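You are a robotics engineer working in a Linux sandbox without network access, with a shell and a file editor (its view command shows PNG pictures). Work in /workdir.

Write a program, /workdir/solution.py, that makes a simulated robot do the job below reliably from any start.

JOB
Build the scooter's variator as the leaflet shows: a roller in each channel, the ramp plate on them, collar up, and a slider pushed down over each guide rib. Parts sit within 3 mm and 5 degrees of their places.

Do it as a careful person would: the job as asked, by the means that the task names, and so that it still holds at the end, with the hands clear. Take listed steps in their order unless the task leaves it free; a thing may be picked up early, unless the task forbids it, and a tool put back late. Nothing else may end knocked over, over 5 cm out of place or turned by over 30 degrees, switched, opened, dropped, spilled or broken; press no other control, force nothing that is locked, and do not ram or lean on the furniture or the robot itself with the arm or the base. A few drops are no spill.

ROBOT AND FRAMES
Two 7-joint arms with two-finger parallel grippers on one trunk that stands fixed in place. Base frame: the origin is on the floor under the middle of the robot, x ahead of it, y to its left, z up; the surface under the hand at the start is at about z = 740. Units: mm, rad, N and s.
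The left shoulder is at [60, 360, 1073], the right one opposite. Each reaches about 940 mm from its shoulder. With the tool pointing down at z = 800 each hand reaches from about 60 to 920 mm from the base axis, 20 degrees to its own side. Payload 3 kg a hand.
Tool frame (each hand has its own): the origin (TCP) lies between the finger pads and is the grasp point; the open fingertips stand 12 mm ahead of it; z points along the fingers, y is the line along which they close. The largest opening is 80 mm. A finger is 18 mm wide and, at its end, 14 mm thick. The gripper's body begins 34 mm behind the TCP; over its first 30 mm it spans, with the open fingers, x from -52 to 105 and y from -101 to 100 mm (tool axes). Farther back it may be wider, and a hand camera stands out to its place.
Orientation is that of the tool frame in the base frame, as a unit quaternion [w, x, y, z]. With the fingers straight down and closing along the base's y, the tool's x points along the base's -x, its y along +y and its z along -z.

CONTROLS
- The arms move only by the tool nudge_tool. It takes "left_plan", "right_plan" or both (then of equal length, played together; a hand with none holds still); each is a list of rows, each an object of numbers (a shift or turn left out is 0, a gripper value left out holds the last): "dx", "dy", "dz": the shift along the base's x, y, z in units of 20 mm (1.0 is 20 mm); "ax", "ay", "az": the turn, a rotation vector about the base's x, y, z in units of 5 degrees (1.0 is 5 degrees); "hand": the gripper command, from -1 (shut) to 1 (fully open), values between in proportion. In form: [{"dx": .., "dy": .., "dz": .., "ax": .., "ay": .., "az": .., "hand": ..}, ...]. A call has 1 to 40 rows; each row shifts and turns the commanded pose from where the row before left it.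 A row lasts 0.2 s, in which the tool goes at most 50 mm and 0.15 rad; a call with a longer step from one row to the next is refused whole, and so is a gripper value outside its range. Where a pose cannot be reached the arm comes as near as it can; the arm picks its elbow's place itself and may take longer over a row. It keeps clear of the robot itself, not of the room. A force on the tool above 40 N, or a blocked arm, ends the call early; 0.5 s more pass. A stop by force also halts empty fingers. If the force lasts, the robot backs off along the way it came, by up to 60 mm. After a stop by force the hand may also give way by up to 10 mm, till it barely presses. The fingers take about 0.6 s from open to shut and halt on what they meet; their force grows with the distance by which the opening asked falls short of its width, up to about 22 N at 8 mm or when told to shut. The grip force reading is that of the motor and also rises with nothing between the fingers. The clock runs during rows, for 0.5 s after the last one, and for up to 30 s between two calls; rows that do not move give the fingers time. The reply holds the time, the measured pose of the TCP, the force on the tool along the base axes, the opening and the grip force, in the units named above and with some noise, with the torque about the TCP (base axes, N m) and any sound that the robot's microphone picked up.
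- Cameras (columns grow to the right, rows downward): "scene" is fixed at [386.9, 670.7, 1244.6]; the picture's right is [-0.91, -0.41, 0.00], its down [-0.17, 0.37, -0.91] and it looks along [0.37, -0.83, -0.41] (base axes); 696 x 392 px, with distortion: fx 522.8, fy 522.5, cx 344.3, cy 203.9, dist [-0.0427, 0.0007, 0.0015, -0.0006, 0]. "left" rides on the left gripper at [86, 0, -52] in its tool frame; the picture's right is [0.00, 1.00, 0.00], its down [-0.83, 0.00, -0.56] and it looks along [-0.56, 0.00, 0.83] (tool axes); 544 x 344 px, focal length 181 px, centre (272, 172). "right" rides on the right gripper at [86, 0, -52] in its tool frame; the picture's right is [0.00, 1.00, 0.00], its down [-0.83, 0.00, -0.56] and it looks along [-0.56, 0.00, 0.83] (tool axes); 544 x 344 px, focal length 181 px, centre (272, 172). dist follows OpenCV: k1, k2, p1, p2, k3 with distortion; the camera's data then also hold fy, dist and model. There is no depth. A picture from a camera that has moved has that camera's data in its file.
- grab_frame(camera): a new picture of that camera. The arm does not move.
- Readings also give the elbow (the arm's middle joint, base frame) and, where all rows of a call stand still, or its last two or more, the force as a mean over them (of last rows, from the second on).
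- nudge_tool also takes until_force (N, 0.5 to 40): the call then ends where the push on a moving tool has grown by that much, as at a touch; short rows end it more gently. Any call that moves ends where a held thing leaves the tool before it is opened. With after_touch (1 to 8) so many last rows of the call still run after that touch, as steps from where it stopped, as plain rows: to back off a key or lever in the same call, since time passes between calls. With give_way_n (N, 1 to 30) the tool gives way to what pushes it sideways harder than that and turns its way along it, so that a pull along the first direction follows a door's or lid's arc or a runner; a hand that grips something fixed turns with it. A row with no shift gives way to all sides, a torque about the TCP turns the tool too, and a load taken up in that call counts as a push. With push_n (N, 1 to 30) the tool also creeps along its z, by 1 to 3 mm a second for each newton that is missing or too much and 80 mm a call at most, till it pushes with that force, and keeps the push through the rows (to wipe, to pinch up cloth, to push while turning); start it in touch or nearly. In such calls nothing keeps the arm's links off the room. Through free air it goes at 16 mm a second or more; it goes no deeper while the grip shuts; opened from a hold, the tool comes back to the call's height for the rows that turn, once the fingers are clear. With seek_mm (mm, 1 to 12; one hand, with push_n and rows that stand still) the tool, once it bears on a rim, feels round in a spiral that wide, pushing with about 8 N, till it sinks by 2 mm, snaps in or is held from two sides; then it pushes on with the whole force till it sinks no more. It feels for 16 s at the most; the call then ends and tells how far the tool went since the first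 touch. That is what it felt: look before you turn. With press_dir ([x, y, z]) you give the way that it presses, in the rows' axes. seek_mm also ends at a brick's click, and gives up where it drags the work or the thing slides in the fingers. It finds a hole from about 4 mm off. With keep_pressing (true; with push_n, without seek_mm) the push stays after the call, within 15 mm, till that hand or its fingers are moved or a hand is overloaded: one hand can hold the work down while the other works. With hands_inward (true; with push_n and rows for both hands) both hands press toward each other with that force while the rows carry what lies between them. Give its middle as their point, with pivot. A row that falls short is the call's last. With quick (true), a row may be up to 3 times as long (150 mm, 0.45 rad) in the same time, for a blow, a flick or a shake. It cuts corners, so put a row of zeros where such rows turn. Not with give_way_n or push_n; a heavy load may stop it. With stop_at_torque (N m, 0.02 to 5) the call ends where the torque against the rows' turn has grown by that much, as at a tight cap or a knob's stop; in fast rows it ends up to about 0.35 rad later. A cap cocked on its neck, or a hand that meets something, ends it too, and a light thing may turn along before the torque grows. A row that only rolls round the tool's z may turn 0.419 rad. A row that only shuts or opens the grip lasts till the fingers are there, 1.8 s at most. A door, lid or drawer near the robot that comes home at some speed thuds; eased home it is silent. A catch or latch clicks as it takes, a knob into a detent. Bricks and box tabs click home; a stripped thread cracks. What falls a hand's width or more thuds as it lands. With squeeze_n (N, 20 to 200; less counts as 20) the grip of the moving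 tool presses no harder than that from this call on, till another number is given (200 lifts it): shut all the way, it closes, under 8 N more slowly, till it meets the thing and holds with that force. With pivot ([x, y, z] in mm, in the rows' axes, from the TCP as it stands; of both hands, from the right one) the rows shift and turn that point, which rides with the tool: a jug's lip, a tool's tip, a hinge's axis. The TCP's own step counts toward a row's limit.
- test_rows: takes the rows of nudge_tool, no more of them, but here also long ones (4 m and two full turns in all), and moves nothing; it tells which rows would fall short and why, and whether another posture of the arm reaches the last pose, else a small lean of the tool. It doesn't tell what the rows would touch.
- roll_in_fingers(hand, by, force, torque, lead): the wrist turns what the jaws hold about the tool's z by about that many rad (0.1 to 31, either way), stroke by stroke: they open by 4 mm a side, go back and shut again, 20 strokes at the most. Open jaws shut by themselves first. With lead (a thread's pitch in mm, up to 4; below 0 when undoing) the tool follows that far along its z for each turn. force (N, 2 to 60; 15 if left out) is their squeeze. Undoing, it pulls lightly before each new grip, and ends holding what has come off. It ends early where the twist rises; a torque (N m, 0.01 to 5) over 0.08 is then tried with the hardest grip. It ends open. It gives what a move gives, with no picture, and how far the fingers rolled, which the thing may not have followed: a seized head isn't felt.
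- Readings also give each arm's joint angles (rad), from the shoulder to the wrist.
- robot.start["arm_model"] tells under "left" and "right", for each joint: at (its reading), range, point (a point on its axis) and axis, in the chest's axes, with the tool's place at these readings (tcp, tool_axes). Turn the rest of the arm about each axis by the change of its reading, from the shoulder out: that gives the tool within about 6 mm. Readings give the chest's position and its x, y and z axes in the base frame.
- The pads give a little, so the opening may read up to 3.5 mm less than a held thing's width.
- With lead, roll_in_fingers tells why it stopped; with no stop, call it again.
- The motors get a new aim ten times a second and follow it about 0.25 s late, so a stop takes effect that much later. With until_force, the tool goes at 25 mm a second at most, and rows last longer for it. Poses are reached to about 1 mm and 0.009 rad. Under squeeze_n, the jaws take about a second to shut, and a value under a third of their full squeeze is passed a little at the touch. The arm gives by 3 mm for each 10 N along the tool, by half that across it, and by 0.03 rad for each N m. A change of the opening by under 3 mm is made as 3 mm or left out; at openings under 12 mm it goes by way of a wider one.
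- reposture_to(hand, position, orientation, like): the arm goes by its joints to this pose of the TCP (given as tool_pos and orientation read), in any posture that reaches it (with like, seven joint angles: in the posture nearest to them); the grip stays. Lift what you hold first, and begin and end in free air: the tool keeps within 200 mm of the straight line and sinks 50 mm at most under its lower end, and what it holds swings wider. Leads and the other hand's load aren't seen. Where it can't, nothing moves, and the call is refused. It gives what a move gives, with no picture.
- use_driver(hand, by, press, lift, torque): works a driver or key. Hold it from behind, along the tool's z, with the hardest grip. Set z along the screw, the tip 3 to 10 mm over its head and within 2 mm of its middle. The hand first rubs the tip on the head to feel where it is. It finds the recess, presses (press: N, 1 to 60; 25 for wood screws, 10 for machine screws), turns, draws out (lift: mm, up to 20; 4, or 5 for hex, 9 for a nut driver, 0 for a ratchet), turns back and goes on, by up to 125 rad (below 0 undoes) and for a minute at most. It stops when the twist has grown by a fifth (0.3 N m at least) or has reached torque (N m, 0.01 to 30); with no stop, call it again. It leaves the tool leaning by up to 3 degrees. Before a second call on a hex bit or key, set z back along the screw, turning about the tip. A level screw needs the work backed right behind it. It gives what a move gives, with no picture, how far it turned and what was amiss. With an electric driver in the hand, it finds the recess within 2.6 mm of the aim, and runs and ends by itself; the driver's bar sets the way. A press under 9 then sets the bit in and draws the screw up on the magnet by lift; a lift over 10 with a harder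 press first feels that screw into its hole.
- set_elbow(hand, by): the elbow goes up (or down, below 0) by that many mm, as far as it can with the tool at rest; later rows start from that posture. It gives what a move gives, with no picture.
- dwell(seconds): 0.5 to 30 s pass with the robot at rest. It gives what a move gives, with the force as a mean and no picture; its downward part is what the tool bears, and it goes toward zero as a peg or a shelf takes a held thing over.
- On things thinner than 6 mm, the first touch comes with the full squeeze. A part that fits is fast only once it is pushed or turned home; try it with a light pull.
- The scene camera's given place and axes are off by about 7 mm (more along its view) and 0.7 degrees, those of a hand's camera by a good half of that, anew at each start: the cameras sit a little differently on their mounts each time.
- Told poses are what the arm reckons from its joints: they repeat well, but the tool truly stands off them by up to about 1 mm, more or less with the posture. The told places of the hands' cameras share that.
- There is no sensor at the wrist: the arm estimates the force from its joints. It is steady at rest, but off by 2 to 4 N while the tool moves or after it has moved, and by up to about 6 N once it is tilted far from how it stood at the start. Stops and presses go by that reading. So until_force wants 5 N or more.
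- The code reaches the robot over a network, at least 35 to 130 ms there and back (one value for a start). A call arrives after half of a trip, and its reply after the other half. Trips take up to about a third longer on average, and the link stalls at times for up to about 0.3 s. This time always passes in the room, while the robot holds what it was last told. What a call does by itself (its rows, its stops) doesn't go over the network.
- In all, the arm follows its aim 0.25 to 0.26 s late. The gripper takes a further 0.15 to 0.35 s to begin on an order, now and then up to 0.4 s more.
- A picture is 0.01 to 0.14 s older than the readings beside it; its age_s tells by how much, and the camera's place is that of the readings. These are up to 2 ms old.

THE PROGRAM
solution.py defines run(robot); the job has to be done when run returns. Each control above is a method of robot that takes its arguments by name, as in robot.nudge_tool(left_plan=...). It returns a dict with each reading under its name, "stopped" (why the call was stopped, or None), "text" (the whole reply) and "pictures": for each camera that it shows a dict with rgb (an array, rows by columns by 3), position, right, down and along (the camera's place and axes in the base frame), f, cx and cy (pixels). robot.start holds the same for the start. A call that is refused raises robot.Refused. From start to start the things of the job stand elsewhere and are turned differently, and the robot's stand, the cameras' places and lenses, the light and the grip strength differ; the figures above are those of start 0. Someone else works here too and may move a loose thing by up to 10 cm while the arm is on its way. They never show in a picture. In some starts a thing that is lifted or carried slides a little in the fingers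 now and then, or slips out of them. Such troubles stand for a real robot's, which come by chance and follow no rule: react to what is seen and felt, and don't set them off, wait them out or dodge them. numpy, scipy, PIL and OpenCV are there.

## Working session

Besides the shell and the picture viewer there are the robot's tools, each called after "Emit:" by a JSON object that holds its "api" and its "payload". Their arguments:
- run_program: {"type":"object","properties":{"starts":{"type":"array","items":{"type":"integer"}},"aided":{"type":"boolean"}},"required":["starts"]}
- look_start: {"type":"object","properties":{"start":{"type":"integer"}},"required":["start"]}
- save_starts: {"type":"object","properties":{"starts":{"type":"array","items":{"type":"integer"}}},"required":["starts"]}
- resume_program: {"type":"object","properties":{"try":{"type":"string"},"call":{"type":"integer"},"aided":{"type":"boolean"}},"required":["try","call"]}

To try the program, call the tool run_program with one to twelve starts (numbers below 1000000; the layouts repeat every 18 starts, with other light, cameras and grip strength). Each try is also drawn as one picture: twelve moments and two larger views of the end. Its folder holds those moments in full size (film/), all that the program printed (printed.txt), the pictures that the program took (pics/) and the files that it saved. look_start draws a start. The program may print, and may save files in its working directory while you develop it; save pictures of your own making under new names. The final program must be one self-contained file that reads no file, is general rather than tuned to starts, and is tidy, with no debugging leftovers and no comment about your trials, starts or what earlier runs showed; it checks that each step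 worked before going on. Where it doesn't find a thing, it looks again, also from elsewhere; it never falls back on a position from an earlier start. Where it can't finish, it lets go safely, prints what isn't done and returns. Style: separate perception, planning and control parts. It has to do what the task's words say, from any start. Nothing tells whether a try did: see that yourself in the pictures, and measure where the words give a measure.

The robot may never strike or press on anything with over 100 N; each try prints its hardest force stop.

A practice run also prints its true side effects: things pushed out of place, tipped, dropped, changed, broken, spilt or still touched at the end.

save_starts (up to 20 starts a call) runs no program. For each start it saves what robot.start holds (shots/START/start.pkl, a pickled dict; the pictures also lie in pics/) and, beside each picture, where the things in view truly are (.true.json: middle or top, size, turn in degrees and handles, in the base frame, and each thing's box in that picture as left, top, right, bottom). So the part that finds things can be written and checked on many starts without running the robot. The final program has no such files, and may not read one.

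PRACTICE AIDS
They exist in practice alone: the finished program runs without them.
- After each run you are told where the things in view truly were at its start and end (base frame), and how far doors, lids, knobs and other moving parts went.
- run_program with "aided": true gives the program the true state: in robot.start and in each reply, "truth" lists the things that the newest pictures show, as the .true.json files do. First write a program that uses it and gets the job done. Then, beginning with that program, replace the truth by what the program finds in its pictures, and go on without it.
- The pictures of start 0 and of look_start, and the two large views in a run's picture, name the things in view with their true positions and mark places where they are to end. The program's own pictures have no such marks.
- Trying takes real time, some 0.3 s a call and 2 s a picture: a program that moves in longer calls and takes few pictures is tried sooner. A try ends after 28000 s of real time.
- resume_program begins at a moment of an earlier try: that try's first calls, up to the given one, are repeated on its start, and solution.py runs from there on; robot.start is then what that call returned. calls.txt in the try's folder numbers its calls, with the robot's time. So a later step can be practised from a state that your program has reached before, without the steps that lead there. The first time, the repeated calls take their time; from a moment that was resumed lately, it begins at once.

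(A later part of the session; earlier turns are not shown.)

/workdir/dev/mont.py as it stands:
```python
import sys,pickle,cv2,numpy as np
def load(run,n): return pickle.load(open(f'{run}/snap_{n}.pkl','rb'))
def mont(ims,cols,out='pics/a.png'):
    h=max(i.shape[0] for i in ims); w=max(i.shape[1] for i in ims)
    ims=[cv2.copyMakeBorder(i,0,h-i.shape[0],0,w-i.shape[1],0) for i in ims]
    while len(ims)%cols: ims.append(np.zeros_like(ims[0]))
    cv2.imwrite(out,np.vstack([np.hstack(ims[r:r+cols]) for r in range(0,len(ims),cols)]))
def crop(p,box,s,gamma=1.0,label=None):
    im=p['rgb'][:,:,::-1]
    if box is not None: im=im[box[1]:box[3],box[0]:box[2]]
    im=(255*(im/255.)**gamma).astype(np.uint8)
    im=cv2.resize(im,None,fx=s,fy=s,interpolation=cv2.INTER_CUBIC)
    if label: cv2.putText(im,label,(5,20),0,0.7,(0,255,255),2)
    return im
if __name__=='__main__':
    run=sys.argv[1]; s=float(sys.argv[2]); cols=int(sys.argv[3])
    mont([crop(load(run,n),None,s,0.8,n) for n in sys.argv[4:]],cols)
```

```bash
cd /workdir; cat src/50_planning.py src/55_routes.py
```

```text
# --------------------------------------------------------------------------------------
# Planning: reach and clearance
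# --------------------------------------------------------------------------------------

SHOULDERS = {"left": np.array([60.0, 360, 1073]), "right": np.array([60.0, -360, 1073])}
TWIST_MIDDLE, TWIST_RANGE = {"left": -45.0, "right": 45.0}, 152.0
FLANGE_BACK, WRIST_OFFSET, WRIST_REACH, REACH_MARGIN = 207.0, 88.0, 719.4, 8.0
FINGERTIP, FINGER_PLAY = 12.0, 6.0


def tool_pose(position, roll, lean=0.0):
    """Roll is the heading that the camera looks toward; a lean above 0 lowers the camera's side."""
    return shift(*position) @ turn("z", roll) @ turn("y", -lean) @ np.diag([-1.0, 1, -1, 1])


def lean_of(tools):
    return np.degrees(np.arctan2(-tools[..., 2, 0], -tools[..., 2, 2]))


def flange_of(tools):
    return tools[..., :3, 3] - FLANGE_BACK * tools[..., :3, 2]


def heading_to(side, points):
    ahead = points - SHOULDERS[side]
    return np.degrees(np.arctan2(ahead[..., 1], ahead[..., 0]))


def twist_of(side, tools):
    """How far the last joint is from the middle of its range."""
    roll = np.degrees(np.arctan2(-tools[..., 0, 1], tools[..., 1, 1]))
    return wrapped(roll - heading_to(side, flange_of(tools)) - TWIST_MIDDLE[side])


def spare_reach(side, tools):
    ahead = flange_of(tools) - SHOULDERS[side]
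    depth = np.sum(ahead * tools[..., :3, 2], -1)
    across = np.linalg.norm(ahead - depth[..., None] * tools[..., :3, 2], axis=-1)
    return WRIST_REACH - np.hypot(depth, across - WRIST_OFFSET)


def posture_cost(side, tools):
    """How awkward these tool poses are for an arm; infinite where it cannot take them."""
    spare, twist = spare_reach(side, tools), np.abs(twist_of(side, tools))
    cost = np.maximum(0, 30 - spare) / 30 + np.maximum(0, twist - 120) / 30
    return np.where((spare > REACH_MARGIN) & (twist < TWIST_RANGE), cost, np.inf)


def skin_points(corners, spacing):
    """Points spread over the hull of these corners."""
    points = []
    for a, b, c in corners[ConvexHull(corners).simplices]:
        count = int(2 * np.linalg.norm([b - a, c - a, c - b], axis=1).max() / spacing) + 1
        u, v = np.nonzero(np.add.outer(np.arange(count + 1), np.arange(count + 1)) <= count)
        points.append(a + np.outer(u / count, b - a) + np.outer(v / count, c - a))
    points = np.vstack([corners, *points])
    return points[np.unique(np.round(points / spacing), axis=0, return_index=True)[1]]


def hand_body_points():
    """The palm with its cable box, the camera with its bracket, and the wrist, in the tool frame."""
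    solids = ([box_corners((-17, 17), (-93, 93), [-34]), box_corners((-20, 20), (-102, 102), (-44, -100)),
               ring_points(33, -80)],
              [box_corners((-52, -20), (-16, 16), (-45, -80))],
              [box_corners((77, 91), (-16, 16), [-39]), box_corners((20, 105), (-16, 16), (-62, -80))],
              [ring_points(50, -100), ring_points(62, -150), ring_points(62, -200)])
    return np.vstack([skin_points(np.vstack(solid), spacing) for solid, spacing in zip(solids, (7, 6, 7, 30))])


@functools.lru_cache(None)
def finger_points(narrowest, widest):
    """What the fingers sweep between two openings: their tips, and the rest of them."""
    inner, outer = narrowest / 2, widest / 2
    tip = skin_points(np.vstack([box_corners((-8.8, 8.8), (inner, outer + 14.6), (-6, 9.5)),
                                 box_corners((-6, 6), (inner, outer + 14.6), [FINGERTIP])]), 2.0)
    rest = skin_points(np.vstack([box_corners((-9, 9), (inner + 8, outer + 15.5), [-6]),
                                  box_corners((-10.5, 10.5), (inner + 11, outer + 25.5), (-23, -34))]), 5.0)
    return tuple(np.vstack([points, points * [1, -1, 1]]) for points in (tip, rest))


HAND_BODY = hand_body_points()


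class Terrain:
    """The height of everything that stands about, on a grid of 1 mm."""

    CORNER, CELLS = np.array([250.0, -800.0]), (1000, 1600)

    def __init__(self, things, beneath=None):
        self.heights = np.zeros(self.CELLS, np.float32) if beneath is None else beneath.heights.copy()
        self.widened = {}
        for shape, pose in things:
            for corners, planes in zip(shape.corners, shape.planes):
                self._stamp(apply(pose, corners), planes @ inverse(pose))

    def _stamp(self, corners, planes):
        low = np.clip(np.floor(corners[:, :2].min(0) - self.CORNER), 0, self.CELLS).astype(int)
        high = np.clip(np.ceil(corners[:, :2].max(0) - self.CORNER) + 1, 0, self.CELLS).astype(int)
        x, y = np.ix_(*(np.arange(a, b) + c for a, b, c in zip(low, high, self.CORNER)))
        top = np.full((x.size, y.size), corners[:, 2].max())
        bottom = np.full(top.shape, corners[:, 2].min())
        for a, b, c, d in planes:
            level = (0.3 * np.hypot(a, b) - d - a * x - b * y) / (c if abs(c) > 1e-6 else 1e-6)
            if c > -1e-6:
                top = np.minimum(top, level)
            else:
                bottom = np.maximum(bottom, level)
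        patch = self.heights[low[0]:high[0], low[1]:high[1]]
        np.maximum(patch, np.where(top >= bottom, top, 0), out=patch)

    def height(self, points, radius=0):
        """The greatest height within that radius of each point."""
        if radius not in self.widened:
            disc = cv2.getStructuringElement(cv2.MORPH_ELLIPSE, (2 * radius + 1,) * 2)
            self.widened[radius] = cv2.dilate(self.heights, disc)
        i, j = (np.clip(np.rint(points[..., k] - self.CORNER[k]), 0, self.CELLS[k] - 1).astype(int)
                for k in (0, 1))
        return self.widened[radius][i, j]

    def room_under(self, poses, points, radius):
        """How far these points, placed at each of the poses, are above the terrain."""
        rooms = [np.zeros(0)]
        for first in range(0, len(poses), 200):
            some = poses[first:first + 200]
            places = points @ np.swapaxes(some[:, :3, :3], 1, 2) + some[:, None, :3, 3]
            rooms.append((places[..., 2] - self.height(places, radius)).min(1))
        return np.concatenate(rooms)

    def room_for_hand(self, tools, narrowest, widest, radius=1):
        """How far the hand could go down from each pose, with that much room beside the fingertips."""
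        tips, fingers = finger_points(round(narrowest), round(widest))
        room = self.room_under(tools, HAND_BODY, radius + 5) - 3
        for points, more in ((fingers, 2), (tips, 0)):
            open_ones = room > -40
            room[open_ones] = np.minimum(room[open_ones], self.room_under(tools[open_ones], points, radius + more))
        return room


def crossing(side, start, end):
    """Tool poses from start to end that keep the wrist in reach and its last joint in range."""
    ends = np.array([start, end])
    flanges, twists, leans = flange_of(ends), twist_of(side, ends), lean_of(ends)
    count = int(max(np.linalg.norm(flanges[1] - flanges[0]) / 30, apart(start[:3, 3], end[:3, 3]) / 30,
                    abs(twists[1] - twists[0]) / 7, abs(leans[1] - leans[0]) / 7)) + 1
    poses = []
    for share in np.linspace(0, 1, count + 1)[1:-1]:
        mix = np.array([1 - share, share])
        flange = mix @ flanges
        pose = tool_pose(flange, heading_to(side, flange) + TWIST_MIDDLE[side] + mix @ twists, mix @ leans)
        pose = pose @ shift(z=FLANGE_BACK)
        pose[2, 3] = mix @ ends[:, 2, 3]
        poses.append(pose)
    return np.array([start, *poses, end])


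def plan_path(side, start, end, terrain, gaps, load=None, margin=10.0):
    """Up, across and down again, no higher than the hand and the points of its load need."""
    poses = crossing(side, start, end)
    dense = np.concatenate([poses] + [shift(*(share * (b - a)[:3, 3])) @ a[None]
                                      for a, b in zip(poses, poses[1:]) for share in (0.33, 0.67)])
    room = terrain.room_for_hand(dense, min(gaps), max(gaps), radius=8)
    if load is not None:
        room = np.minimum(room, terrain.room_under(dense, load, 8))
    if room.min() >= margin:
        return [poses[1:]]
    level = (dense[:, 2, 3] + margin - room)[room < margin].max()
    poses[:, 2, 3] = np.maximum(poses[:, 2, 3], level)
    return [poses[:1], poses[1:], end[None]]


def camera_pose(eye, roll, lean):
    """The tool's pose that puts the camera there."""
    return tool_pose(eye, roll, lean) @ shift(*-NOMINAL_MOUNT[:3, 3])


def plan_looks(target, terrain, things, starts, gap, baseline=70.0):
    """An arm and two tool poses, side by side, from which its camera sees the target closely.

    starts holds the pose of each arm that may be used.
    """
    tools, costs = [], []
    for roll, lean, slant, distance in itertools.product(range(0, 360, 20), (12, 0, -15, -30), (-10, 5, 22, 40),
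                                                         (85, 105, 135, 175)):
        if 2 <= slant - lean <= 48:
            eye = apply(shift(*target) @ turn("z", roll) @ turn("y", -slant), distance * UP)
            tools.append([camera_pose(eye, roll, lean) @ shift(y=s * baseline / 2) for s in (-1, 1)])
            costs.append(distance / 30 + abs(lean) / 40 + abs(slant - 28) / 40)
    tools = np.array(tools)
    room = terrain.room_for_hand(tools.reshape(-1, 4, 4), gap, gap, radius=6).reshape(-1, 2).min(1)
    options = []
    for side, start in starts.items():
        detour = (np.abs(twist_of(side, tools[:, 0]) - twist_of(side, start)) / 200
                  + np.linalg.norm(tools[:, 0, :3, 3] - start[:3, 3], axis=1) / 400)
        totals = np.where(room > 8, costs, np.inf) + posture_cost(side, tools).sum(1) + detour
        options += [(total, side, pair) for total, pair in zip(totals, tools) if np.isfinite(total)]
    around = target + ring_points(9, -3, 6)
    for _, side, pair in sorted(options, key=lambda option: option[0]):
        if not any(shape.blocks(apply(inverse(pose), around), apply(inverse(pose), eye)).any()
                   for shape, pose in things for eye in (pair @ NOMINAL_MOUNT)[:, :3, 3]):
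            return side, sorted(pair, key=lambda tool: apart(tool[:3, 3], starts[side][:3, 3]))
    raise Setback("there is no place to look from")


def plan_top_view(side, start, eye, terrain, gap):
    """The pose nearest to the start that holds the camera at the eye, looking down."""
    tools = np.array([camera_pose(eye, roll, lean) for roll in range(0, 360, 15) for lean in (-15, -25, -35)])
    costs = posture_cost(side, tools) + np.abs(twist_of(side, tools) - twist_of(side, start)) / 100
    costs[terrain.room_for_hand(tools, gap, gap, radius=6) < 8] = np.inf
    return tools[costs.argmin()] if np.isfinite(costs.min()) else None


# --------------------------------------------------------------------------------------
# Planning: grasps, and the routes that take a part to its seat
# --------------------------------------------------------------------------------------

def pad_cover(tool, face):
    """The area of a face, given as points of 1 mm2 each, that lies under the pad."""
    x, _, z = apply(inverse(tool), face).T
    return np.sum((np.abs(x) < 8.5) & (z < FINGERTIP - 0.3) & (z > -6) & (np.abs(x) + z < 17.7))


def face_points(half_width, half_height, round_off=False):
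    x, z = np.meshgrid(np.arange(0.5 - half_width, half_width), np.arange(0.5 - half_height, half_height))
    points = np.stack([x, 0 * x, z], -1).reshape(-1, 3)
    return points[np.hypot(x, z).ravel() < half_width] if round_off else points


def grasps_across(width, frame, face, angles, depths, offsets=(0,)):
    """Grasps that close along the y of frame, turned about it; face is what the pads press on, in that frame."""
    for angle, depth, offset in itertools.product(angles, depths, offsets):
        tool = turn("y", angle) @ tool_pose((offset, 0, FINGERTIP - depth), 0)
        cover = pad_cover(tool, face)
        if cover >= min(38, 0.7 * len(face)):
            for end in (0, 180):
                yield frame @ tool @ turn("z", end), width, 150 / cover + abs(offset) / 10


def corner_grasps(shape, rest):
    """Grasps from any side of a part that rests this way; they serve only to fetch it from a tight place."""
    for heading in (15, 30, 45, 60, 75, 105, 120, 135, 150, 165):
        frame = inverse(rest) @ turn("z", heading)
        _, y, z = apply(inverse(frame), np.vstack(shape.corners)).T
        frame = frame @ shift(0, (y.min() + y.max()) / 2, z.max() - 5)
        yield from grasps_across(np.ceil(np.ptp(y)), frame, face_points(2, 3), np.arange(-45, 46, 7.5), (4,))


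class Grasps:
    """The ways to hold a part: the tool's poses in its frame, the widths, and how poor each hold is."""

    def __init__(self, likenesses, seating, *others):
        self.likenesses = np.array(likenesses)      # the turns that leave the part looking the same
        seating = list(seating)
        self.tools, self.widths, self.costs = map(np.array, zip(*itertools.chain(seating, *others)))
        self.seating = np.arange(len(self.tools)) < len(seating)


AROUND = np.arange(0, 360, 7.5)
GRASPS = {
    "roller": Grasps([turn("z", end) @ turn("y", angle) for end in (0, 180) for angle in range(0, 360, 5)],
                     grasps_across(ROLLER_LENGTH, np.eye(4), face_points(8.5, 8.5, round_off=True), [0],
                                   (-4, -3, -2, -1, 0, 1), (0, -3.5, 3.5, -5, 5, -6.5, 6.5)),
                     grasps_across(2 * ROLLER_RADIUS, turn("z", 90), face_points(7, 3), AROUND, (3, 6))),
    "plate": Grasps([turn("z", angle) for angle in (0, 120, 240)],
                    (grasp for heading in range(0, 180, 15) for grasp in grasps_across(
                        2 * COLLAR_RADIUS, shift(z=9.5) @ turn("z", heading), face_points(5, 5),
                        np.arange(-24, 25, 6), (1, 3.5)))),
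    "slider": Grasps([np.eye(4)],
                     grasps_across(17, shift(z=4.25), face_points(6, 4), AROUND, (0.5, 2, 3.2, 5.5, 8), (0, -4, 4)),
                     grasps_across(12, shift(z=4.25) @ turn("z", 90), face_points(8.5, 4), AROUND, (0.5, 3, 5.5, 8)),
                     grasps_across(17, shift(1.7) @ turn("x", 90), face_points(4, 4), AROUND, (3, 5), (0, -4.5, 4.5)),
                     *(corner_grasps(SLIDER, rest) for rest in SLIDER_RESTS))}

# Where the fingers may leave a part, in the frame of its seat, and at what cost: a roller falls the last bit.
RELEASES = {"roller": [(shift(1.2, 0, 6), 0), (shift(1.2, 0, 7), 0.6), (shift(1.2, 0, 8.2), 2)],
            "plate": [(np.eye(4), 0)], "slider": [(shift(z=0.5), 0)]}
LEG_COST, EASY_LEG, LEAST_ROOM = 3.0, 14.0, 0.8


def crowding(tools, width, terrain):
    """How tight it is for the hand at these poses; infinite where it does not fit."""
    room = terrain.room_for_hand(tools, width, width + FINGER_PLAY)
    costs = np.where(room > LEAST_ROOM, np.maximum(0, 2 - room) / 2, np.inf)
    free = np.isfinite(costs)
    costs[free] += terrain.room_for_hand(tools[free], width, width + FINGER_PLAY, 3) < LEAST_ROOM
    return costs


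class Access:
    """What each grasp of a part at one pose costs each arm."""

    def __init__(self, kind, pose, terrain, seat=None, extra=0.0):
        grasps = GRASPS[kind]
        self.pose, self.seat = pose, seat
        tools = (pose @ grasps.likenesses)[:, None] @ grasps.tools
        lean = np.abs(lean_of(tools))
        level = (np.abs(tools[..., 2, 1]) < 0.1) & (lean < 53) & (grasps.seating | (seat is None))
        costs = np.full((len(SIDES),) + level.shape, np.inf)
        costs[:, level] = [posture_cost(side, tools[level]) for side in SIDES]
        for width in np.unique(grasps.widths):
            chosen = np.isfinite(costs.min(0)) & (grasps.widths == width)
            costs[:, chosen] += crowding(tools[chosen], width, terrain)
        costs += extra + lean / 30 + (lean / 25) ** 2
        self.costs, self.turns = costs.min(1), grasps.likenesses[costs.argmin(1)]


@dataclass
class Leg:
    """One carry: which arm takes the part how, and where it puts it."""
    part: Part
    side: str
    width: float
    turn: np.ndarray        # the likeness of the part, where it lies, that the grasp refers to
    grasp: np.ndarray       # the tool in the frame of that likeness
    target: np.ndarray      # the pose of that likeness when it is let go
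    seat: int               # the number of the seat, or None for a stop on the way
    cost: float


def cheapest_leg(part, source, targets, onward=0.0):
    """The best carry to one of the targets, after each of which the onward cost is still to pay."""
    grasps = GRASPS[part.kind]
    totals = np.array([target.costs for target in targets]) + np.reshape(onward, (-1, 1, 1)) + source.costs + grasps.costs
    number, side, grasp = np.unravel_index(totals.argmin(), totals.shape)
    target = targets[number]
    return Leg(part, SIDES[side], grasps.widths[grasp], source.turns[side, grasp], grasps.tools[grasp],
               target.pose @ target.turns[side, grasp], target.seat, totals.min() + LEG_COST)


def stopping_poses(part, scene, terrain):
    """Where a part can be set down to be taken anew, and at what cost: near the board's edge, or on a cradle."""
    spots = apply(scene.board, box_corners(np.linspace(-240, 240, 13), [22 - BOARD_SIZE[1] / 2], [0]))
    spots = sorted(spots[terrain.height(spots, 32) < scene.board[2, 3] + 1], key=lambda spot: abs(spot[1]))[:4]
    if part.kind == "roller":
        return [(pose, 0) for pose in scene.free_cradles()] + [
            (shift(*spot) @ turn("z", yaw) @ ROLLER_RESTS[0], 3) for spot in spots for yaw in range(0, 180, 30)]
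    rests = SLIDER_RESTS[:5] if part.kind == "slider" else [np.eye(4)]
    return [(shift(*spot) @ turn("z", yaw) @ rest, 0) for spot in spots for rest in rests for yaw in range(0, 360, 30)]


def relayed_leg(part, source, seats, scene):
    """The first carry of the best route that sets the part down on the way, up to three times."""
    terrain = scene.terrain(part)
    stops = [Access(part.kind, pose, terrain, None, extra) for pose, extra in stopping_poses(part, scene, terrain)]
    if not stops:
        return None
    table, finish = np.array([stop.costs for stop in stops]), np.min([seat.costs for seat in seats], 0)
    for _ in range(3):
        onward = (table + finish + GRASPS[part.kind].costs).min((1, 2)) + LEG_COST
        finish = np.minimum(finish, (table + onward[:, None, None]).min(0))
    return cheapest_leg(part, source, stops, onward)


def seat_accesses(kind, number, scene, terrain):
    return [Access(kind, scene.pulley @ SEATS[kind][number] @ release, terrain, number, extra)
            for release, extra in RELEASES[kind]]


def cost_if_last(leg, source, scene):
    """What that carry would cost with all the other seats filled."""
    kind = leg.part.kind
    others = [(SHAPES[kind], scene.pulley @ seat) for number, seat in enumerate(SEATS[kind]) if number != leg.seat]
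    return cheapest_leg(leg.part, source, seat_accesses(kind, leg.seat, scene, Terrain(others, scene.terrain()))).cost


def plan_leg(kind, scene):
    """The next carry. Parts and seats are paired off, and the pair that can least wait goes first."""
    parts, terrain = scene.parts(kind), scene.terrain()
    sources = [Access(kind, part.pose, scene.terrain(part)) for part in parts]
    seats = [seat_accesses(kind, number, scene, terrain) for number in scene.free_seats(kind)]
    direct = [[cheapest_leg(part, source, seat) for seat in seats] for part, source in zip(parts, sources)]
    pairs = zip(*linear_sum_assignment([[min(leg.cost, 2 * EASY_LEG) for leg in legs] for legs in direct]))
    easy = [(direct[i][j], sources[i]) for i, j in pairs if direct[i][j].cost < EASY_LEG]
    if easy:
        return max(easy, key=lambda pair: (cost_if_last(*pair, scene), pair[0].cost))[0]
    for part, source, own in zip(parts, sources, direct):
        best = min(filter(None, own + [relayed_leg(part, source, sum(seats, []), scene)]), key=lambda leg: leg.cost)
        if np.isfinite(best.cost):
            return best
    raise Setback(f"no {kind} can be brought to a seat")
```

```bash
cd /workdir; cat src/70_control.py dev/hook.py dev/lib.py dev/e7.py
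```

```text
# --------------------------------------------------------------------------------------
# Control
# --------------------------------------------------------------------------------------

ROW_KEYS, MOST_ROWS, ROW_TURN = ("dx", "dy", "dz", "ax", "ay", "az"), 40, 0.14


class Arm:
    """One arm with its gripper and its camera."""

    def __init__(self, robot, side):
        self.robot, self.side, self.readings = robot, side, robot.start
        self.aim, self.mount = self.pose, NOMINAL_MOUNT

    @property
    def pose(self):
        w, x, y, z = self.readings[f"{self.side}_orientation"]
        pose = shift(*self.readings[f"{self.side}_tool_pos"])
        pose[:3, :3] = Rotation.from_quat([x, y, z, w]).as_matrix()
        return pose

    @property
    def gap(self):
        return self.readings[f"{self.side}_finger_gap"]

    @property
    def force(self):
        return np.array(self.readings[f"{self.side}_ft_force"])

    def rows_through(self, poses, step):
        rows, last = [], self.aim
        for pose in poses:
            slide, spin = pose[:3, 3] - last[:3, 3], rotation_between(last, pose)
            count = int(max(np.linalg.norm(slide) / step, np.linalg.norm(spin) / ROW_TURN)) + 1
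            rows += [dict(zip(ROW_KEYS, np.r_[slide / 20, np.degrees(spin) / 5] / count)) for _ in range(count)]
            last = pose
        return rows

    def play(self, rows, **options):
        """Plays the rows, and tells why they were stopped if they were."""
        for first in range(0, len(rows), MOST_ROWS):
            self.readings = self.robot.nudge_tool(**{f"{self.side}_plan": rows[first:first + MOST_ROWS]}, **options)
            if self.readings["stopped"]:
                self.aim = self.pose
                return self.readings["stopped"]
        return None

    def move(self, *poses, step=35.0, **options):
        rows = self.rows_through(poses, step) + [{}]
        self.aim = poses[-1]
        return self.play(rows, **options)

    def follow(self, stretches):
        """Goes through free air along stretches of poses, halting at the end of each."""
        rows = []
        for poses in stretches:
            rows += self.rows_through(poses, 35.0) + [{}]
            self.aim = poses[-1]
        goal = self.aim
        stopped = self.play(rows)
        if stopped or np.linalg.norm((self.pose - goal)[:3, 3]) > 4:
            self.aim = self.pose
            raise Setback(f"the {self.side} arm did not get there ({stopped or 'out of reach'})")

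    def rise(self, height, step=6.0, **options):
        return self.move(shift(z=height) @ self.aim, step=step, **options)

    def settle_at(self, goal, tolerance):
        """Comes to the goal, and hunts about it till it is that exact along the closing line."""
        bias = np.zeros(3)
        for wander in (0, 0, 0.6, -0.6, 0.3, -0.9, 0.9, -0.3):
            self.move(shift(*(bias + wander * unit(goal[:3, 0] * [1, 1, 0]))) @ goal, step=6.0)
            miss = (goal - self.pose)[:3, 3]
            if abs(miss @ goal[:3, 1]) <= tolerance and np.linalg.norm(miss) < 1.3:
                return
            bias += 0.6 * miss

    def open_to(self, gap):
        self.play([{"hand": gap / 40 - 1}, {}, {}])

    def shut(self):
        self.play([{"hand": -1.0}, {}, {}])

    def look(self):
        self.readings = self.robot.dwell(seconds=0.5)
        picture = self.robot.grab_frame(camera=self.side)["pictures"][self.side]
        axes = np.eye(4)
        axes[:3, :3] = Rotation.from_matrix(np.transpose([picture[k] for k in ("right", "down", "along")])).as_matrix()
        return View(picture, moved_to(axes @ inverse(NOMINAL_MOUNT), self.pose[:3, 3]), self.gap, self.mount)


# ---- development only ----
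import pickle, time, re
def desc(T):
    return np.round(T[:3,3],1).tolist(),np.round(Rotation.from_matrix(T[:3,:3]).as_euler('ZYX',degrees=True),1).tolist()
class Spy:
    def __init__(s, robot):
        s._r = robot; s.start = robot.start; s.Refused = robot.Refused; s.n = 0; s.log = open('trace.txt', 'w'); s.truth = {}
    def __getattr__(s, name):
        f = getattr(s._r, name)
        def call(**kw):
            r = f(**kw); s.n += 1
            if name in ('nudge_tool',):
                for side in SIDES:
                    if side + '_plan' in kw:
                        rows = kw[side + '_plan']
                        d = [round(20 * sum(q.get(k, 0) for q in rows), 1) for k in ('dx', 'dy', 'dz')]
                        hand = [round((q['hand'] + 1) * 40, 1) for q in rows if 'hand' in q]
                        extra = [l for l in r['text'].split('\n') if not re.match(r'(time|left|right|chest)[ _:]', l)]
                        s.log.write(f"  #{s.n} t{r['time']} {side[0]} n{len(rows)} d{[float(x) for x in d]} {hand or ''} { {k: v for k, v in kw.items() if 'plan' not in k} or ''} -> {r[side + '_tool_pos']} F{r[side + '_ft_force']} gap {r[side + '_finger_gap']} {r[side + '_finger_force']} {r['stopped'] or ''} {extra or ''}\n")
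            if name == 'test_rows': s.log.write(f"  #{s.n} test {r['text'][:200]}\n")
            if r.get('truth') and name == 'grab_frame': s.truth = r['truth']
            s.log.flush()
            return r
        return call
SPY = [None]
def note(*a):
    SPY[0].log.write(' '.join(str(x) for x in a) + '\n'); SPY[0].log.flush()
_look = Arm.look
def _spy_look(self):
    v = _look(self)
    n = SPY[0].n
    pickle.dump(dict(png=cv2.imencode('.png', v.rgb)[1], f=v.focal, cx=v.centre[0], cy=v.centre[1], tool=v.tool, gap=v.gap, mount=v.mount, side=self.side, truth=SPY[0].truth), open(f'view_{n:03d}.pkl', 'wb'))
    note(f'  #{n} look', self.side, np.round(v.tool[:3,3],1), 'roll %.0f lean %.0f' % (yaw_of(v.tool @ turn('y',180)), lean_of(v.tool)), 'F', self.force, 'gap', self.gap)
    return v
Arm.look = _spy_look
import os; os.environ["OMP_NUM_THREADS"]=os.environ["OPENBLAS_NUM_THREADS"]="1"
import glob,pickle,os,sys,json
_src=''.join(open(f).read() for f in sorted(glob.glob('/workdir/src/[0-8]*.py')))
open('/tmp/_all.py','w').write(_src)
exec(compile(_src,'/tmp/_all.py','exec'))
from mont import mont
def oldview(run,n,mount=None):
    p=pickle.load(open(f'/workdir/runs/{run}/snap_{n}.pkl','rb'))
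    C=np.eye(4); C[:3,:3]=Rotation.from_matrix(np.stack([p['right'],p['down'],p['along']],1)).as_matrix()
    T=moved_to(C@inverse(NOMINAL_MOUNT),p['pose'][0])
    return View(p,T,p['gap'],NOMINAL_MOUNT if mount is None else mount)
def show(view,things=(),box=None,s=3,gamma=.7,pad=15,label=None,blockers=(),size=None):
    pts=[seen_edges(view,sh,po,blockers if sh is not view.fingers else None)[1] for sh,po in things]
    al=np.vstack(pts) if pts else np.zeros((0,2))
    if box is None: box=np.r_[np.maximum(al.min(0)-pad,0),al.max(0)+pad].astype(int) if len(al) else [0,0,544,344]
    box=np.array(box)
    im=view.rgb[box[1]:box[3],box[0]:box[2],::-1]
    if size: s=size/max(im.shape[:2])
    im=cv2.resize((255*(im/255.)**gamma).astype(np.uint8),None,fx=s,fy=s,interpolation=cv2.INTER_CUBIC)
    for a in al: cv2.circle(im,tuple(((a-box[:2])*s).astype(int)),1,(0,0,255),-1)
    if label: cv2.putText(im,str(label),(3,14),0,0.5,(0,255,255),1)
    return im
def ortho(view,c,half,s,gamma=0.7,U=(0,-1,0),V=(-1,0,0),grid=5):
    n=int(2*half*s); g=(np.arange(n)+.5)/s-half
    X=np.array(c,float)+g[None,:,None]*np.array(U)+g[:,None,None]*np.array(V)
    im=sample(view.rgb[:,:,::-1].copy(),view.project(X),cv2.INTER_CUBIC)
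    im=(255*(im/255.)**gamma).astype(np.uint8)
    for a in np.arange(-(half//grid)*grid,half+1,grid):
        for b in np.arange(-(half//grid)*grid,half+1,grid):
            cv2.circle(im,(int((a+half)*s),int((b+half)*s)),1,(0,0,255),-1)
    return im
def desc(T):
    return np.round(T[:3,3],2).tolist(),np.round(Rotation.from_matrix(T[:3,:3]).as_euler('ZYX',degrees=True),1).tolist()
def rundir(r):
    a=str(r).split('_')
    return glob.glob(f'/workdir/runs/{int(a[0]):03d}_start'+(a[1] if len(a)>1 else '*'))[0]
def lv(r,n,mount=None):
    p=pickle.load(open(f'{rundir(r)}/view_{int(n):03d}.pkl','rb'))
    p['rgb']=cv2.imdecode(p['png'],1)
    v=View(p,p['tool'],p['gap'],p['mount'] if mount is None else mount); v.side=p['side']; v.truth=p['truth']; v.n=int(n)
    return v
def ids(r): return sorted(int(f[-7:-4]) if f[-8]=='_' else int(f[-8:-4]) for f in glob.glob(f'{rundir(r)}/view_*.pkl'))
def survey_dir(s): return f"{10 if s in (5,8) else 11 if s<10 else 12}_{s}"
def load_survey(s):
    r=survey_dir(s); truth,mounts=pickle.load(open(rundir(r)+'/state.pkl','rb'))
    V=[lv(r,n) for n in ids(r)]
    for v in V: v.mount=mounts[v.side]
    yp=max(t['centre'][1] for t in truth if 'roller' in t['name'])-205
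    return V[:8],V[8:],truth,yp
BENCH=Shape(10); BENCH.add_solid(box_corners((545,1300),(-900,900),(700,740)))
LEAF=Shape(10); LEAF.add_solid(np.vstack([box_corners((935,1200),(-500,500),[740]),box_corners((1130,1200),(-500,500),[1010])]))
SH={'roller':ROLLER,'plate':PLATE,'slider':SLIDER}
def run(robot):
    robot=SPY[0]=Spy(robot)
    arms={s:Arm(robot,s) for s in SIDES}
    yp=-50
    P=shift(769,yp,754)@turn('z',180)
    R=[shift(x,yp+y,768)@turn('z',90) for x in (719,799) for y in (95,150,205)]
    plate=shift(804,yp-165,764)@turn('z',100)
    S=[shift(762,84,762.5)@turn('z',179),shift(860,-117,762.5)@turn('z',4),shift(620,-4,762.5)@turn('z',-111)]
    ground=Terrain([(BENCH,np.eye(4)),(LEAF,np.eye(4)),(BOARD,shift(744,yp,754)@turn('z',90))]+[(CRADLE,r) for r in R])
    loose=[('roller',r) for r in R]+[('plate',plate)]+[('slider',s) for s in S]
    seated=[]
    def things(wo=None): return [(PULLEY,P)]+[(sh,P@q) for sh,q in seated]+[(SH[k],p) for k,p in loose if p is not wo]
    def travel(arm,goal,load=None):
        for o in arms.values():
            if o is not arm and o.pose[0,3]>460: travel0(o,tool_pose((450,330*(1 if o.side=='left' else -1),1000),0))
        travel0(arm,goal,load)
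    def travel0(arm,goal,load=None):
        arm.follow(plan_path(arm.side,arm.aim,goal,Terrain(things(),ground),[arm.gap],load))
    for s,a in arms.items():
        a.open_to(40); V=[]
        sg=1 if s=='left' else -1
        for p,r in (((650,sg*150+yp,900),0),((700,sg*60+yp,860),-30*sg),((680,sg*100+yp,840),-60*sg)):
            travel(a,tool_pose(p,r)); V.append(a.look())
        a.mount,sup=calibrate_mount(V); note('mount',desc(inverse(NOMINAL_MOUNT)@a.mount),sup)
        for v in V: v.mount=a.mount
        f=fit_shape(PULLEY,P,V,(3,3,3,FIXED,FIXED,3)); note('pulley',desc(f.pose),f.support); P=f.pose
    def pick(kind,pose,leg,seat_freedom):
        arm=arms[leg.side]; T=pose@leg.likeness@leg.grasp
        travel(arm,shift(z=25)@T); arm.open_to(leg.width+FINGER_PLAY)
        v=arm.look()
        f=fit_shape(SH[kind],pose,[v],(3,3,.3,FIXED,FIXED,4),(5,4,3,2,1.5,1.5),things(pose)); note('found',kind,desc(f.pose),round(f.support,2))
        T=f.pose@leg.likeness@leg.grasp
        arm.move(shift(z=12)@T,step=6); arm.settle_at(shift(z=12)@T,.5)
        arm.rise(-12,step=3,until_force=8)
        arm.shut()
        held=inverse(arm.pose)@f.pose@leg.likeness
        note('held',desc(held),'planned',desc(inverse(leg.grasp)))
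        h=inverse(leg.grasp); h[[0,2],3]=held[[0,2],3]
        loose[:]=[x for x in loose if x[1] is not pose]
        arm.rise(30,step=6)
        v=arm.look(); f=fit_shape(SH[kind],v.tool@h,[v],(2,2,.3,3,3,3),frame=v.tool); note('in hand',desc(inverse(v.tool)@f.pose),round(f.support,2))
        return arm,h
    free=list(range(6))
    for ri,si in ((3,2),(4,1),(5,5),(2,0),(1,3),(0,4)):
        pose=R[ri]; ter=Terrain(things(pose),ground); rel=ROLLER_SEATS[si]@shift(1.2,0,6)
        leg=Access('roller',pose,ter).leg_to(Access('roller',P@rel,ter))
        note('== roller',ri,si,leg and (leg.side,leg.cost,desc(leg.grasp)))
        if leg is None: continue
        rel=inverse(P)@leg.target
        arm,h=pick('roller',pose,leg,None)
        travel(arm,shift(z=25)@P@rel@inverse(h),apply(h,ROLLER.corners[0]))
        for up in (5,5):
            v=arm.look()
            f=fit_shape(PULLEY,P,[v],(2,2,2,FIXED,FIXED,3),blockers=things()[1:]+[(ROLLER,v.tool@h)]); P=f.pose; note('pulley',desc(P),round(f.support,2))
            g=fit_shape(ROLLER,v.tool@h,[v],(2,2,.3,3,3,3),frame=v.tool); note('in hand',desc(inverse(v.tool)@g.pose),round(g.support,2))
            arm.settle_at(shift(z=up)@P@rel@inverse(h),.25)
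        arm.rise(-5,step=1)
        note('miss',np.round((inverse(P@rel@inverse(h))@arm.pose)[:3,3],2))
        arm.open_to(20); arm.rise(30)
        v=arm.look()
        g=fit_shape(ROLLER,P@ROLLER_SEATS[si],[v],(2,2,2,3,3,3),blockers=things()); note('seated',desc(inverse(P@ROLLER_SEATS[si])@g.pose),round(g.support,2))
        seated.append((ROLLER,ROLLER_SEATS[si]))
    pickle.dump(dict(P=P,mounts={s:a.mount for s,a in arms.items()}),open('state.pkl','wb'))
    note('== plate')
    ter=Terrain(things(plate),ground); rel=shift(z=PLATE_SEAT)
    leg=Access('plate',plate,ter).leg_to(Access('plate',P@rel,ter)); note(leg.side,leg.cost,desc(leg.grasp))
    rel=inverse(P)@leg.target
    arm,h=pick('plate',plate,leg,None)
    travel(arm,shift(z=45)@P@rel@inverse(h),apply(h,ring_points(45,0)))
    v=arm.look()
    f=fit_shape(PULLEY,P,[v],(2,2,2,FIXED,FIXED,3),blockers=things()[1:]+[(PLATE,v.tool@h)]); P=f.pose; note('pulley',desc(P),round(f.support,2))
    g=fit_shape(PLATE,v.tool@h,[v],(2,2,.3,3,3,3),frame=v.tool); note('in hand',desc(inverse(v.tool)@g.pose),round(g.support,2))
    arm.settle_at(shift(z=17)@P@rel@inverse(h),.4); arm.look()
    arm.rise(-13,step=2,until_force=8)
    arm.rise(-8,step=.7,until_force=6)
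    note('miss',np.round((inverse(P@rel@inverse(h))@arm.pose)[:3,3],2))
    arm.look()
    arm.open_to(40); arm.rise(30); v=arm.look()
    g=fit_shape(PLATE,P@rel,[v],(2,2,2,3,3,3),blockers=things()[:1]); note('seated',desc(inverse(P)@g.pose),round(g.support,2))
    seated.append((PLATE,inverse(P)@g.pose))
    for pose,si in ((S[2],0),(S[0],2),(S[1],1)):
        ter=Terrain(things(pose),ground); rel=SLIDER_SEATS[si]
        leg=Access('slider',pose,ter).leg_to(Access('slider',P@shift(z=1)@rel,ter))
        note('== slider',si,leg and (leg.side,leg.cost,desc(leg.grasp)))
        if leg is None: continue
        arm,h=pick('slider',pose,leg,None)
        travel(arm,shift(z=40)@P@rel@inverse(h),apply(h,np.vstack(SLIDER.corners)))
        v=arm.look()
        f=fit_shape(PULLEY,P,[v],(2,2,2,FIXED,FIXED,3),blockers=things()[1:]+[(SLIDER,v.tool@h)]); P=f.pose; note('pulley',desc(P),round(f.support,2))
        arm.settle_at(shift(z=22)@P@rel@shift(-2.5)@inverse(h),.4); arm.look()
        arm.rise(-11,step=1.5,until_force=8)
        arm.move(P@rel@shift(2.2)@inverse(P@rel)@arm.aim,step=1)
        arm.look()
        for i in range(8):
            arm.rise(-2,step=1)
            note('miss',np.round((inverse(P@rel)@arm.pose@h)[:3,3],2))
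        arm.look()
        arm.open_to(25); arm.rise(30); v=arm.look()
        g=fit_shape(SLIDER,P@rel,[v],(2,2,2,3,3,3),blockers=things()); note('seated',desc(inverse(P@rel)@g.pose),round(g.support,2))
        seated.append((SLIDER,rel))
    travel(arm,tool_pose((450,330*(1 if arm.side=='left' else -1),1000),0))
```

```bash
cd /workdir; cat dev/t11.py dev/t13.py dev/e9.py dev/v.py dev/mont.py; ls runs; ls shots | head -30
```

```text
from lib import *
import time
def restof(T): return int(np.argmin([np.linalg.norm(T[2,:3]-r[2,:3]) for r in SLIDER_RESTS]))
for s in map(int,sys.argv[1:]) if sys.argv[1:] else range(18):
    V,C,truth,yp=load_survey(s); t=time.time()
    sc=Scene(V); sc.find_loose(V)
    S=[np.array(x['centre']) for x in truth if 'slider' in x['name']][:3]
    print('==',s,'yp',yp,[len(sc.parts(k)) for k in SEATS],len(sc.stands),'%.1fs'%(time.time()-t))
    for p in sc.parts('slider'):
        i=int(np.argmin([apart(p.pose[:3,3],x) for x in S])); r0=restof(p.pose); ok=sc.refine(p,C[2*i:2*i+2]); (r0 or restof(p.pose) or not ok) and print('   slider',r0,ok,restof(p.pose),desc(p.pose))
    for p in sc.parts('roller'):
        p.pose=shift(round((p.pose[0,3]-719)/80)*80+719,round((p.pose[1,3]-yp-95)/55)*55+95+yp,768)@turn('z',90); sc.note_stand(p)
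    for kind in SEATS:
        n=0
        while sc.free_seats(kind) and n<10:
            t=time.time(); n+=1
            try: leg=plan_leg(kind,sc)
            except Setback as e:
                print('   FAIL',e); G=GRASPS[kind]
                for nm,a in [('part',Access(kind,p.pose,sc.terrain(p))) for p in sc.parts(kind)]+[('seat%d'%k,Access(kind,sc.pulley@SEATS[kind][k]@RELEASES[kind][-1][0],sc.terrain(),k)) for k in sc.free_seats(kind)]:
                    for i in (0,1):
                        ok=np.nonzero(np.isfinite(a.costs[i]))[0]; T=a.pose@a.turns[i,ok]@G.tools[ok]
                        print('      ',nm,np.round(a.pose[:3,3]),SIDES[i],len(ok),sorted({(int(G.widths[g]),int(round(yaw_of(t@turn('y',180)))),int(round(lean_of(t)))) for g,t in zip(ok,T)})[:14])
                break
            a=leg.part.pose@leg.turn@leg.grasp; b=leg.target@leg.grasp
            if leg.seat is None or leg.cost>11: print('  ',kind,leg.side,'w',leg.width,np.round(leg.part.pose[:3,3]),'lean %.0f->%.0f'%(lean_of(a),lean_of(b)),'seat',leg.seat,np.round(leg.target[:3,3]) if leg.seat is None else '','cost %.1f'%leg.cost,'%.1fs'%(time.time()-t))
            if leg.seat is None: leg.part.pose=leg.target@inverse(leg.turn) if kind!='roller' else shift(*leg.target[:3,3])@turn('z',90)
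            else: sc.loose.remove(leg.part); sc.seated[kind,leg.seat]=SEATS[kind][leg.seat]
from lib import *
for s,p in ((11,(860,-20)),(16,(869,42))):
    V,C,truth,yp=load_survey(s); sc=Scene(V)
    ter=Terrain([(PULLEY,sc.pulley)]+[(CRADLE,shift(x,yp+y,768)@turn('z',90)) for x in (719,799) for y in (95,150,205)],sc.ground)
    Q=[(az,le,sp,off) for az in range(-90,91,10) for le in range(10,70,5) for sp in range(0,360,10) for off in (-47,0,47)]
    T=np.array([shift(*p,754+10)@turn('z',az)@turn('y',-le)@turn('z',sp)@np.diag([-1.,1,-1,1])@shift(0,off,-12) for az,le,sp,off in Q]); Q=np.array(Q)
    for side in SIDES:
      for off in (0,1):
        ok=(spare_reach(side,T)>0)&((Q[:,3]!=0)==off); idx=np.nonzero(ok)[0]
        c=ter.room_under(T[idx],HAND_BODY,2); tilt=np.degrees(np.arcsin(np.abs(T[idx,2,1])))
        fr=ter.room_under(T[idx],np.vstack(finger_points(80,80) if off else finger_points(0,0)),0)
        print(s,side,'offset' if off else 'centred')
        for j in np.argsort(-np.minimum(c,fr+3))[:7]:
            i=idx[j]; pts=apply(T[i],HAND_BODY); k=np.argmin(pts[:,2]-ter.height(pts,2))
            print('     az %d lean %d spin %d off %d'%tuple(Q[i]),'tilt %.0f'%tilt[j],'spare %.0f room %.0f fing %.0f twist %.0f'%(spare_reach(side,T[i]),c[j],fr[j],twist_of(side,T[i])),HAND_BODY[k].round(),pts[k].round())
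def run(robot):
    robot=SPY[0]=Spy(robot)
    L,R=Arm(robot,'left'),Arm(robot,'right')
    ter=Terrain([block(box_corners((545,1200),(-700,700),(700,830)))])
    def go(a,T): a.follow(plan_path(a.side,a.aim,T,ter,[80]))
    V=[R.look()]
    go(R,tool_pose((560,-200,1000),0)); V.append(R.look())
    go(R,tool_pose((620,-250,950),40)); V.append(R.look())
    R.mount,s=calibrate_mount(V); note(s)
    out={}
    go(L,tool_pose((600,130,960),0))
    go(R,camera_pose((600,-120,1000),90,45))
    for roll,y in ((0,130),(-45,110),(-90,70),(-135,110),(-180,130)):
        go(L,tool_pose((600,130,960),roll)); L.move(tool_pose((600,y,960),roll))
        v=R.look(); out[SPY[0].n]=L.pose
        L.move(tool_pose((600,y,1010),roll))
        v=R.look(); out[SPY[0].n]=L.pose
        L.move(tool_pose((600,130,960),roll))
    pickle.dump(out,open('state.pkl','wb'))
from lib import *
r=sys.argv[1]; box=eval(sys.argv[2]); s=float(sys.argv[3]); cols=int(sys.argv[4])
mont([show(lv(r,n),[],box,s,label=n,gamma=.8) for n in sys.argv[5:]],cols,'/workdir/pics/a.png')
import sys,pickle,cv2,numpy as np
def load(run,n): return pickle.load(open(f'{run}/snap_{n}.pkl','rb'))
def mont(ims,cols,out='pics/a.png'):
    h=max(i.shape[0] for i in ims); w=max(i.shape[1] for i in ims)
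    ims=[cv2.copyMakeBorder(i,0,h-i.shape[0],0,w-i.shape[1],0) for i in ims]
    while len(ims)%cols: ims.append(np.zeros_like(ims[0]))
    cv2.imwrite(out,np.vstack([np.hstack(ims[r:r+cols]) for r in range(0,len(ims),cols)]))
def crop(p,box,s,gamma=1.0,label=None):
    im=p['rgb'][:,:,::-1]
    if box is not None: im=im[box[1]:box[3],box[0]:box[2]]
    im=(255*(im/255.)**gamma).astype(np.uint8)
    im=cv2.resize(im,None,fx=s,fy=s,interpolation=cv2.INTER_CUBIC)
    if label: cv2.putText(im,label,(5,20),0,0.7,(0,255,255),2)
    return im
if __name__=='__main__':
    run=sys.argv[1]; s=float(sys.argv[2]); cols=int(sys.argv[3])
    mont([crop(load(run,n),None,s,0.8,n) for n in sys.argv[4:]],cols)
002_start0
003_start0
004_start0
005_start0
006_start0
007_start0
008_start0
009_start5
009_start8
010_start5
010_start8
011_start0
011_start1
011_start2
011_start3
011_start4
011_start6
011_start7
011_start9
012_start10
012_start11
012_start12
012_start13
012_start14
012_start15
012_start16
012_start17
013_start11
0
1
10
11
12
13
14
15
16
17
2
3
4
5
6
7
8
9
```

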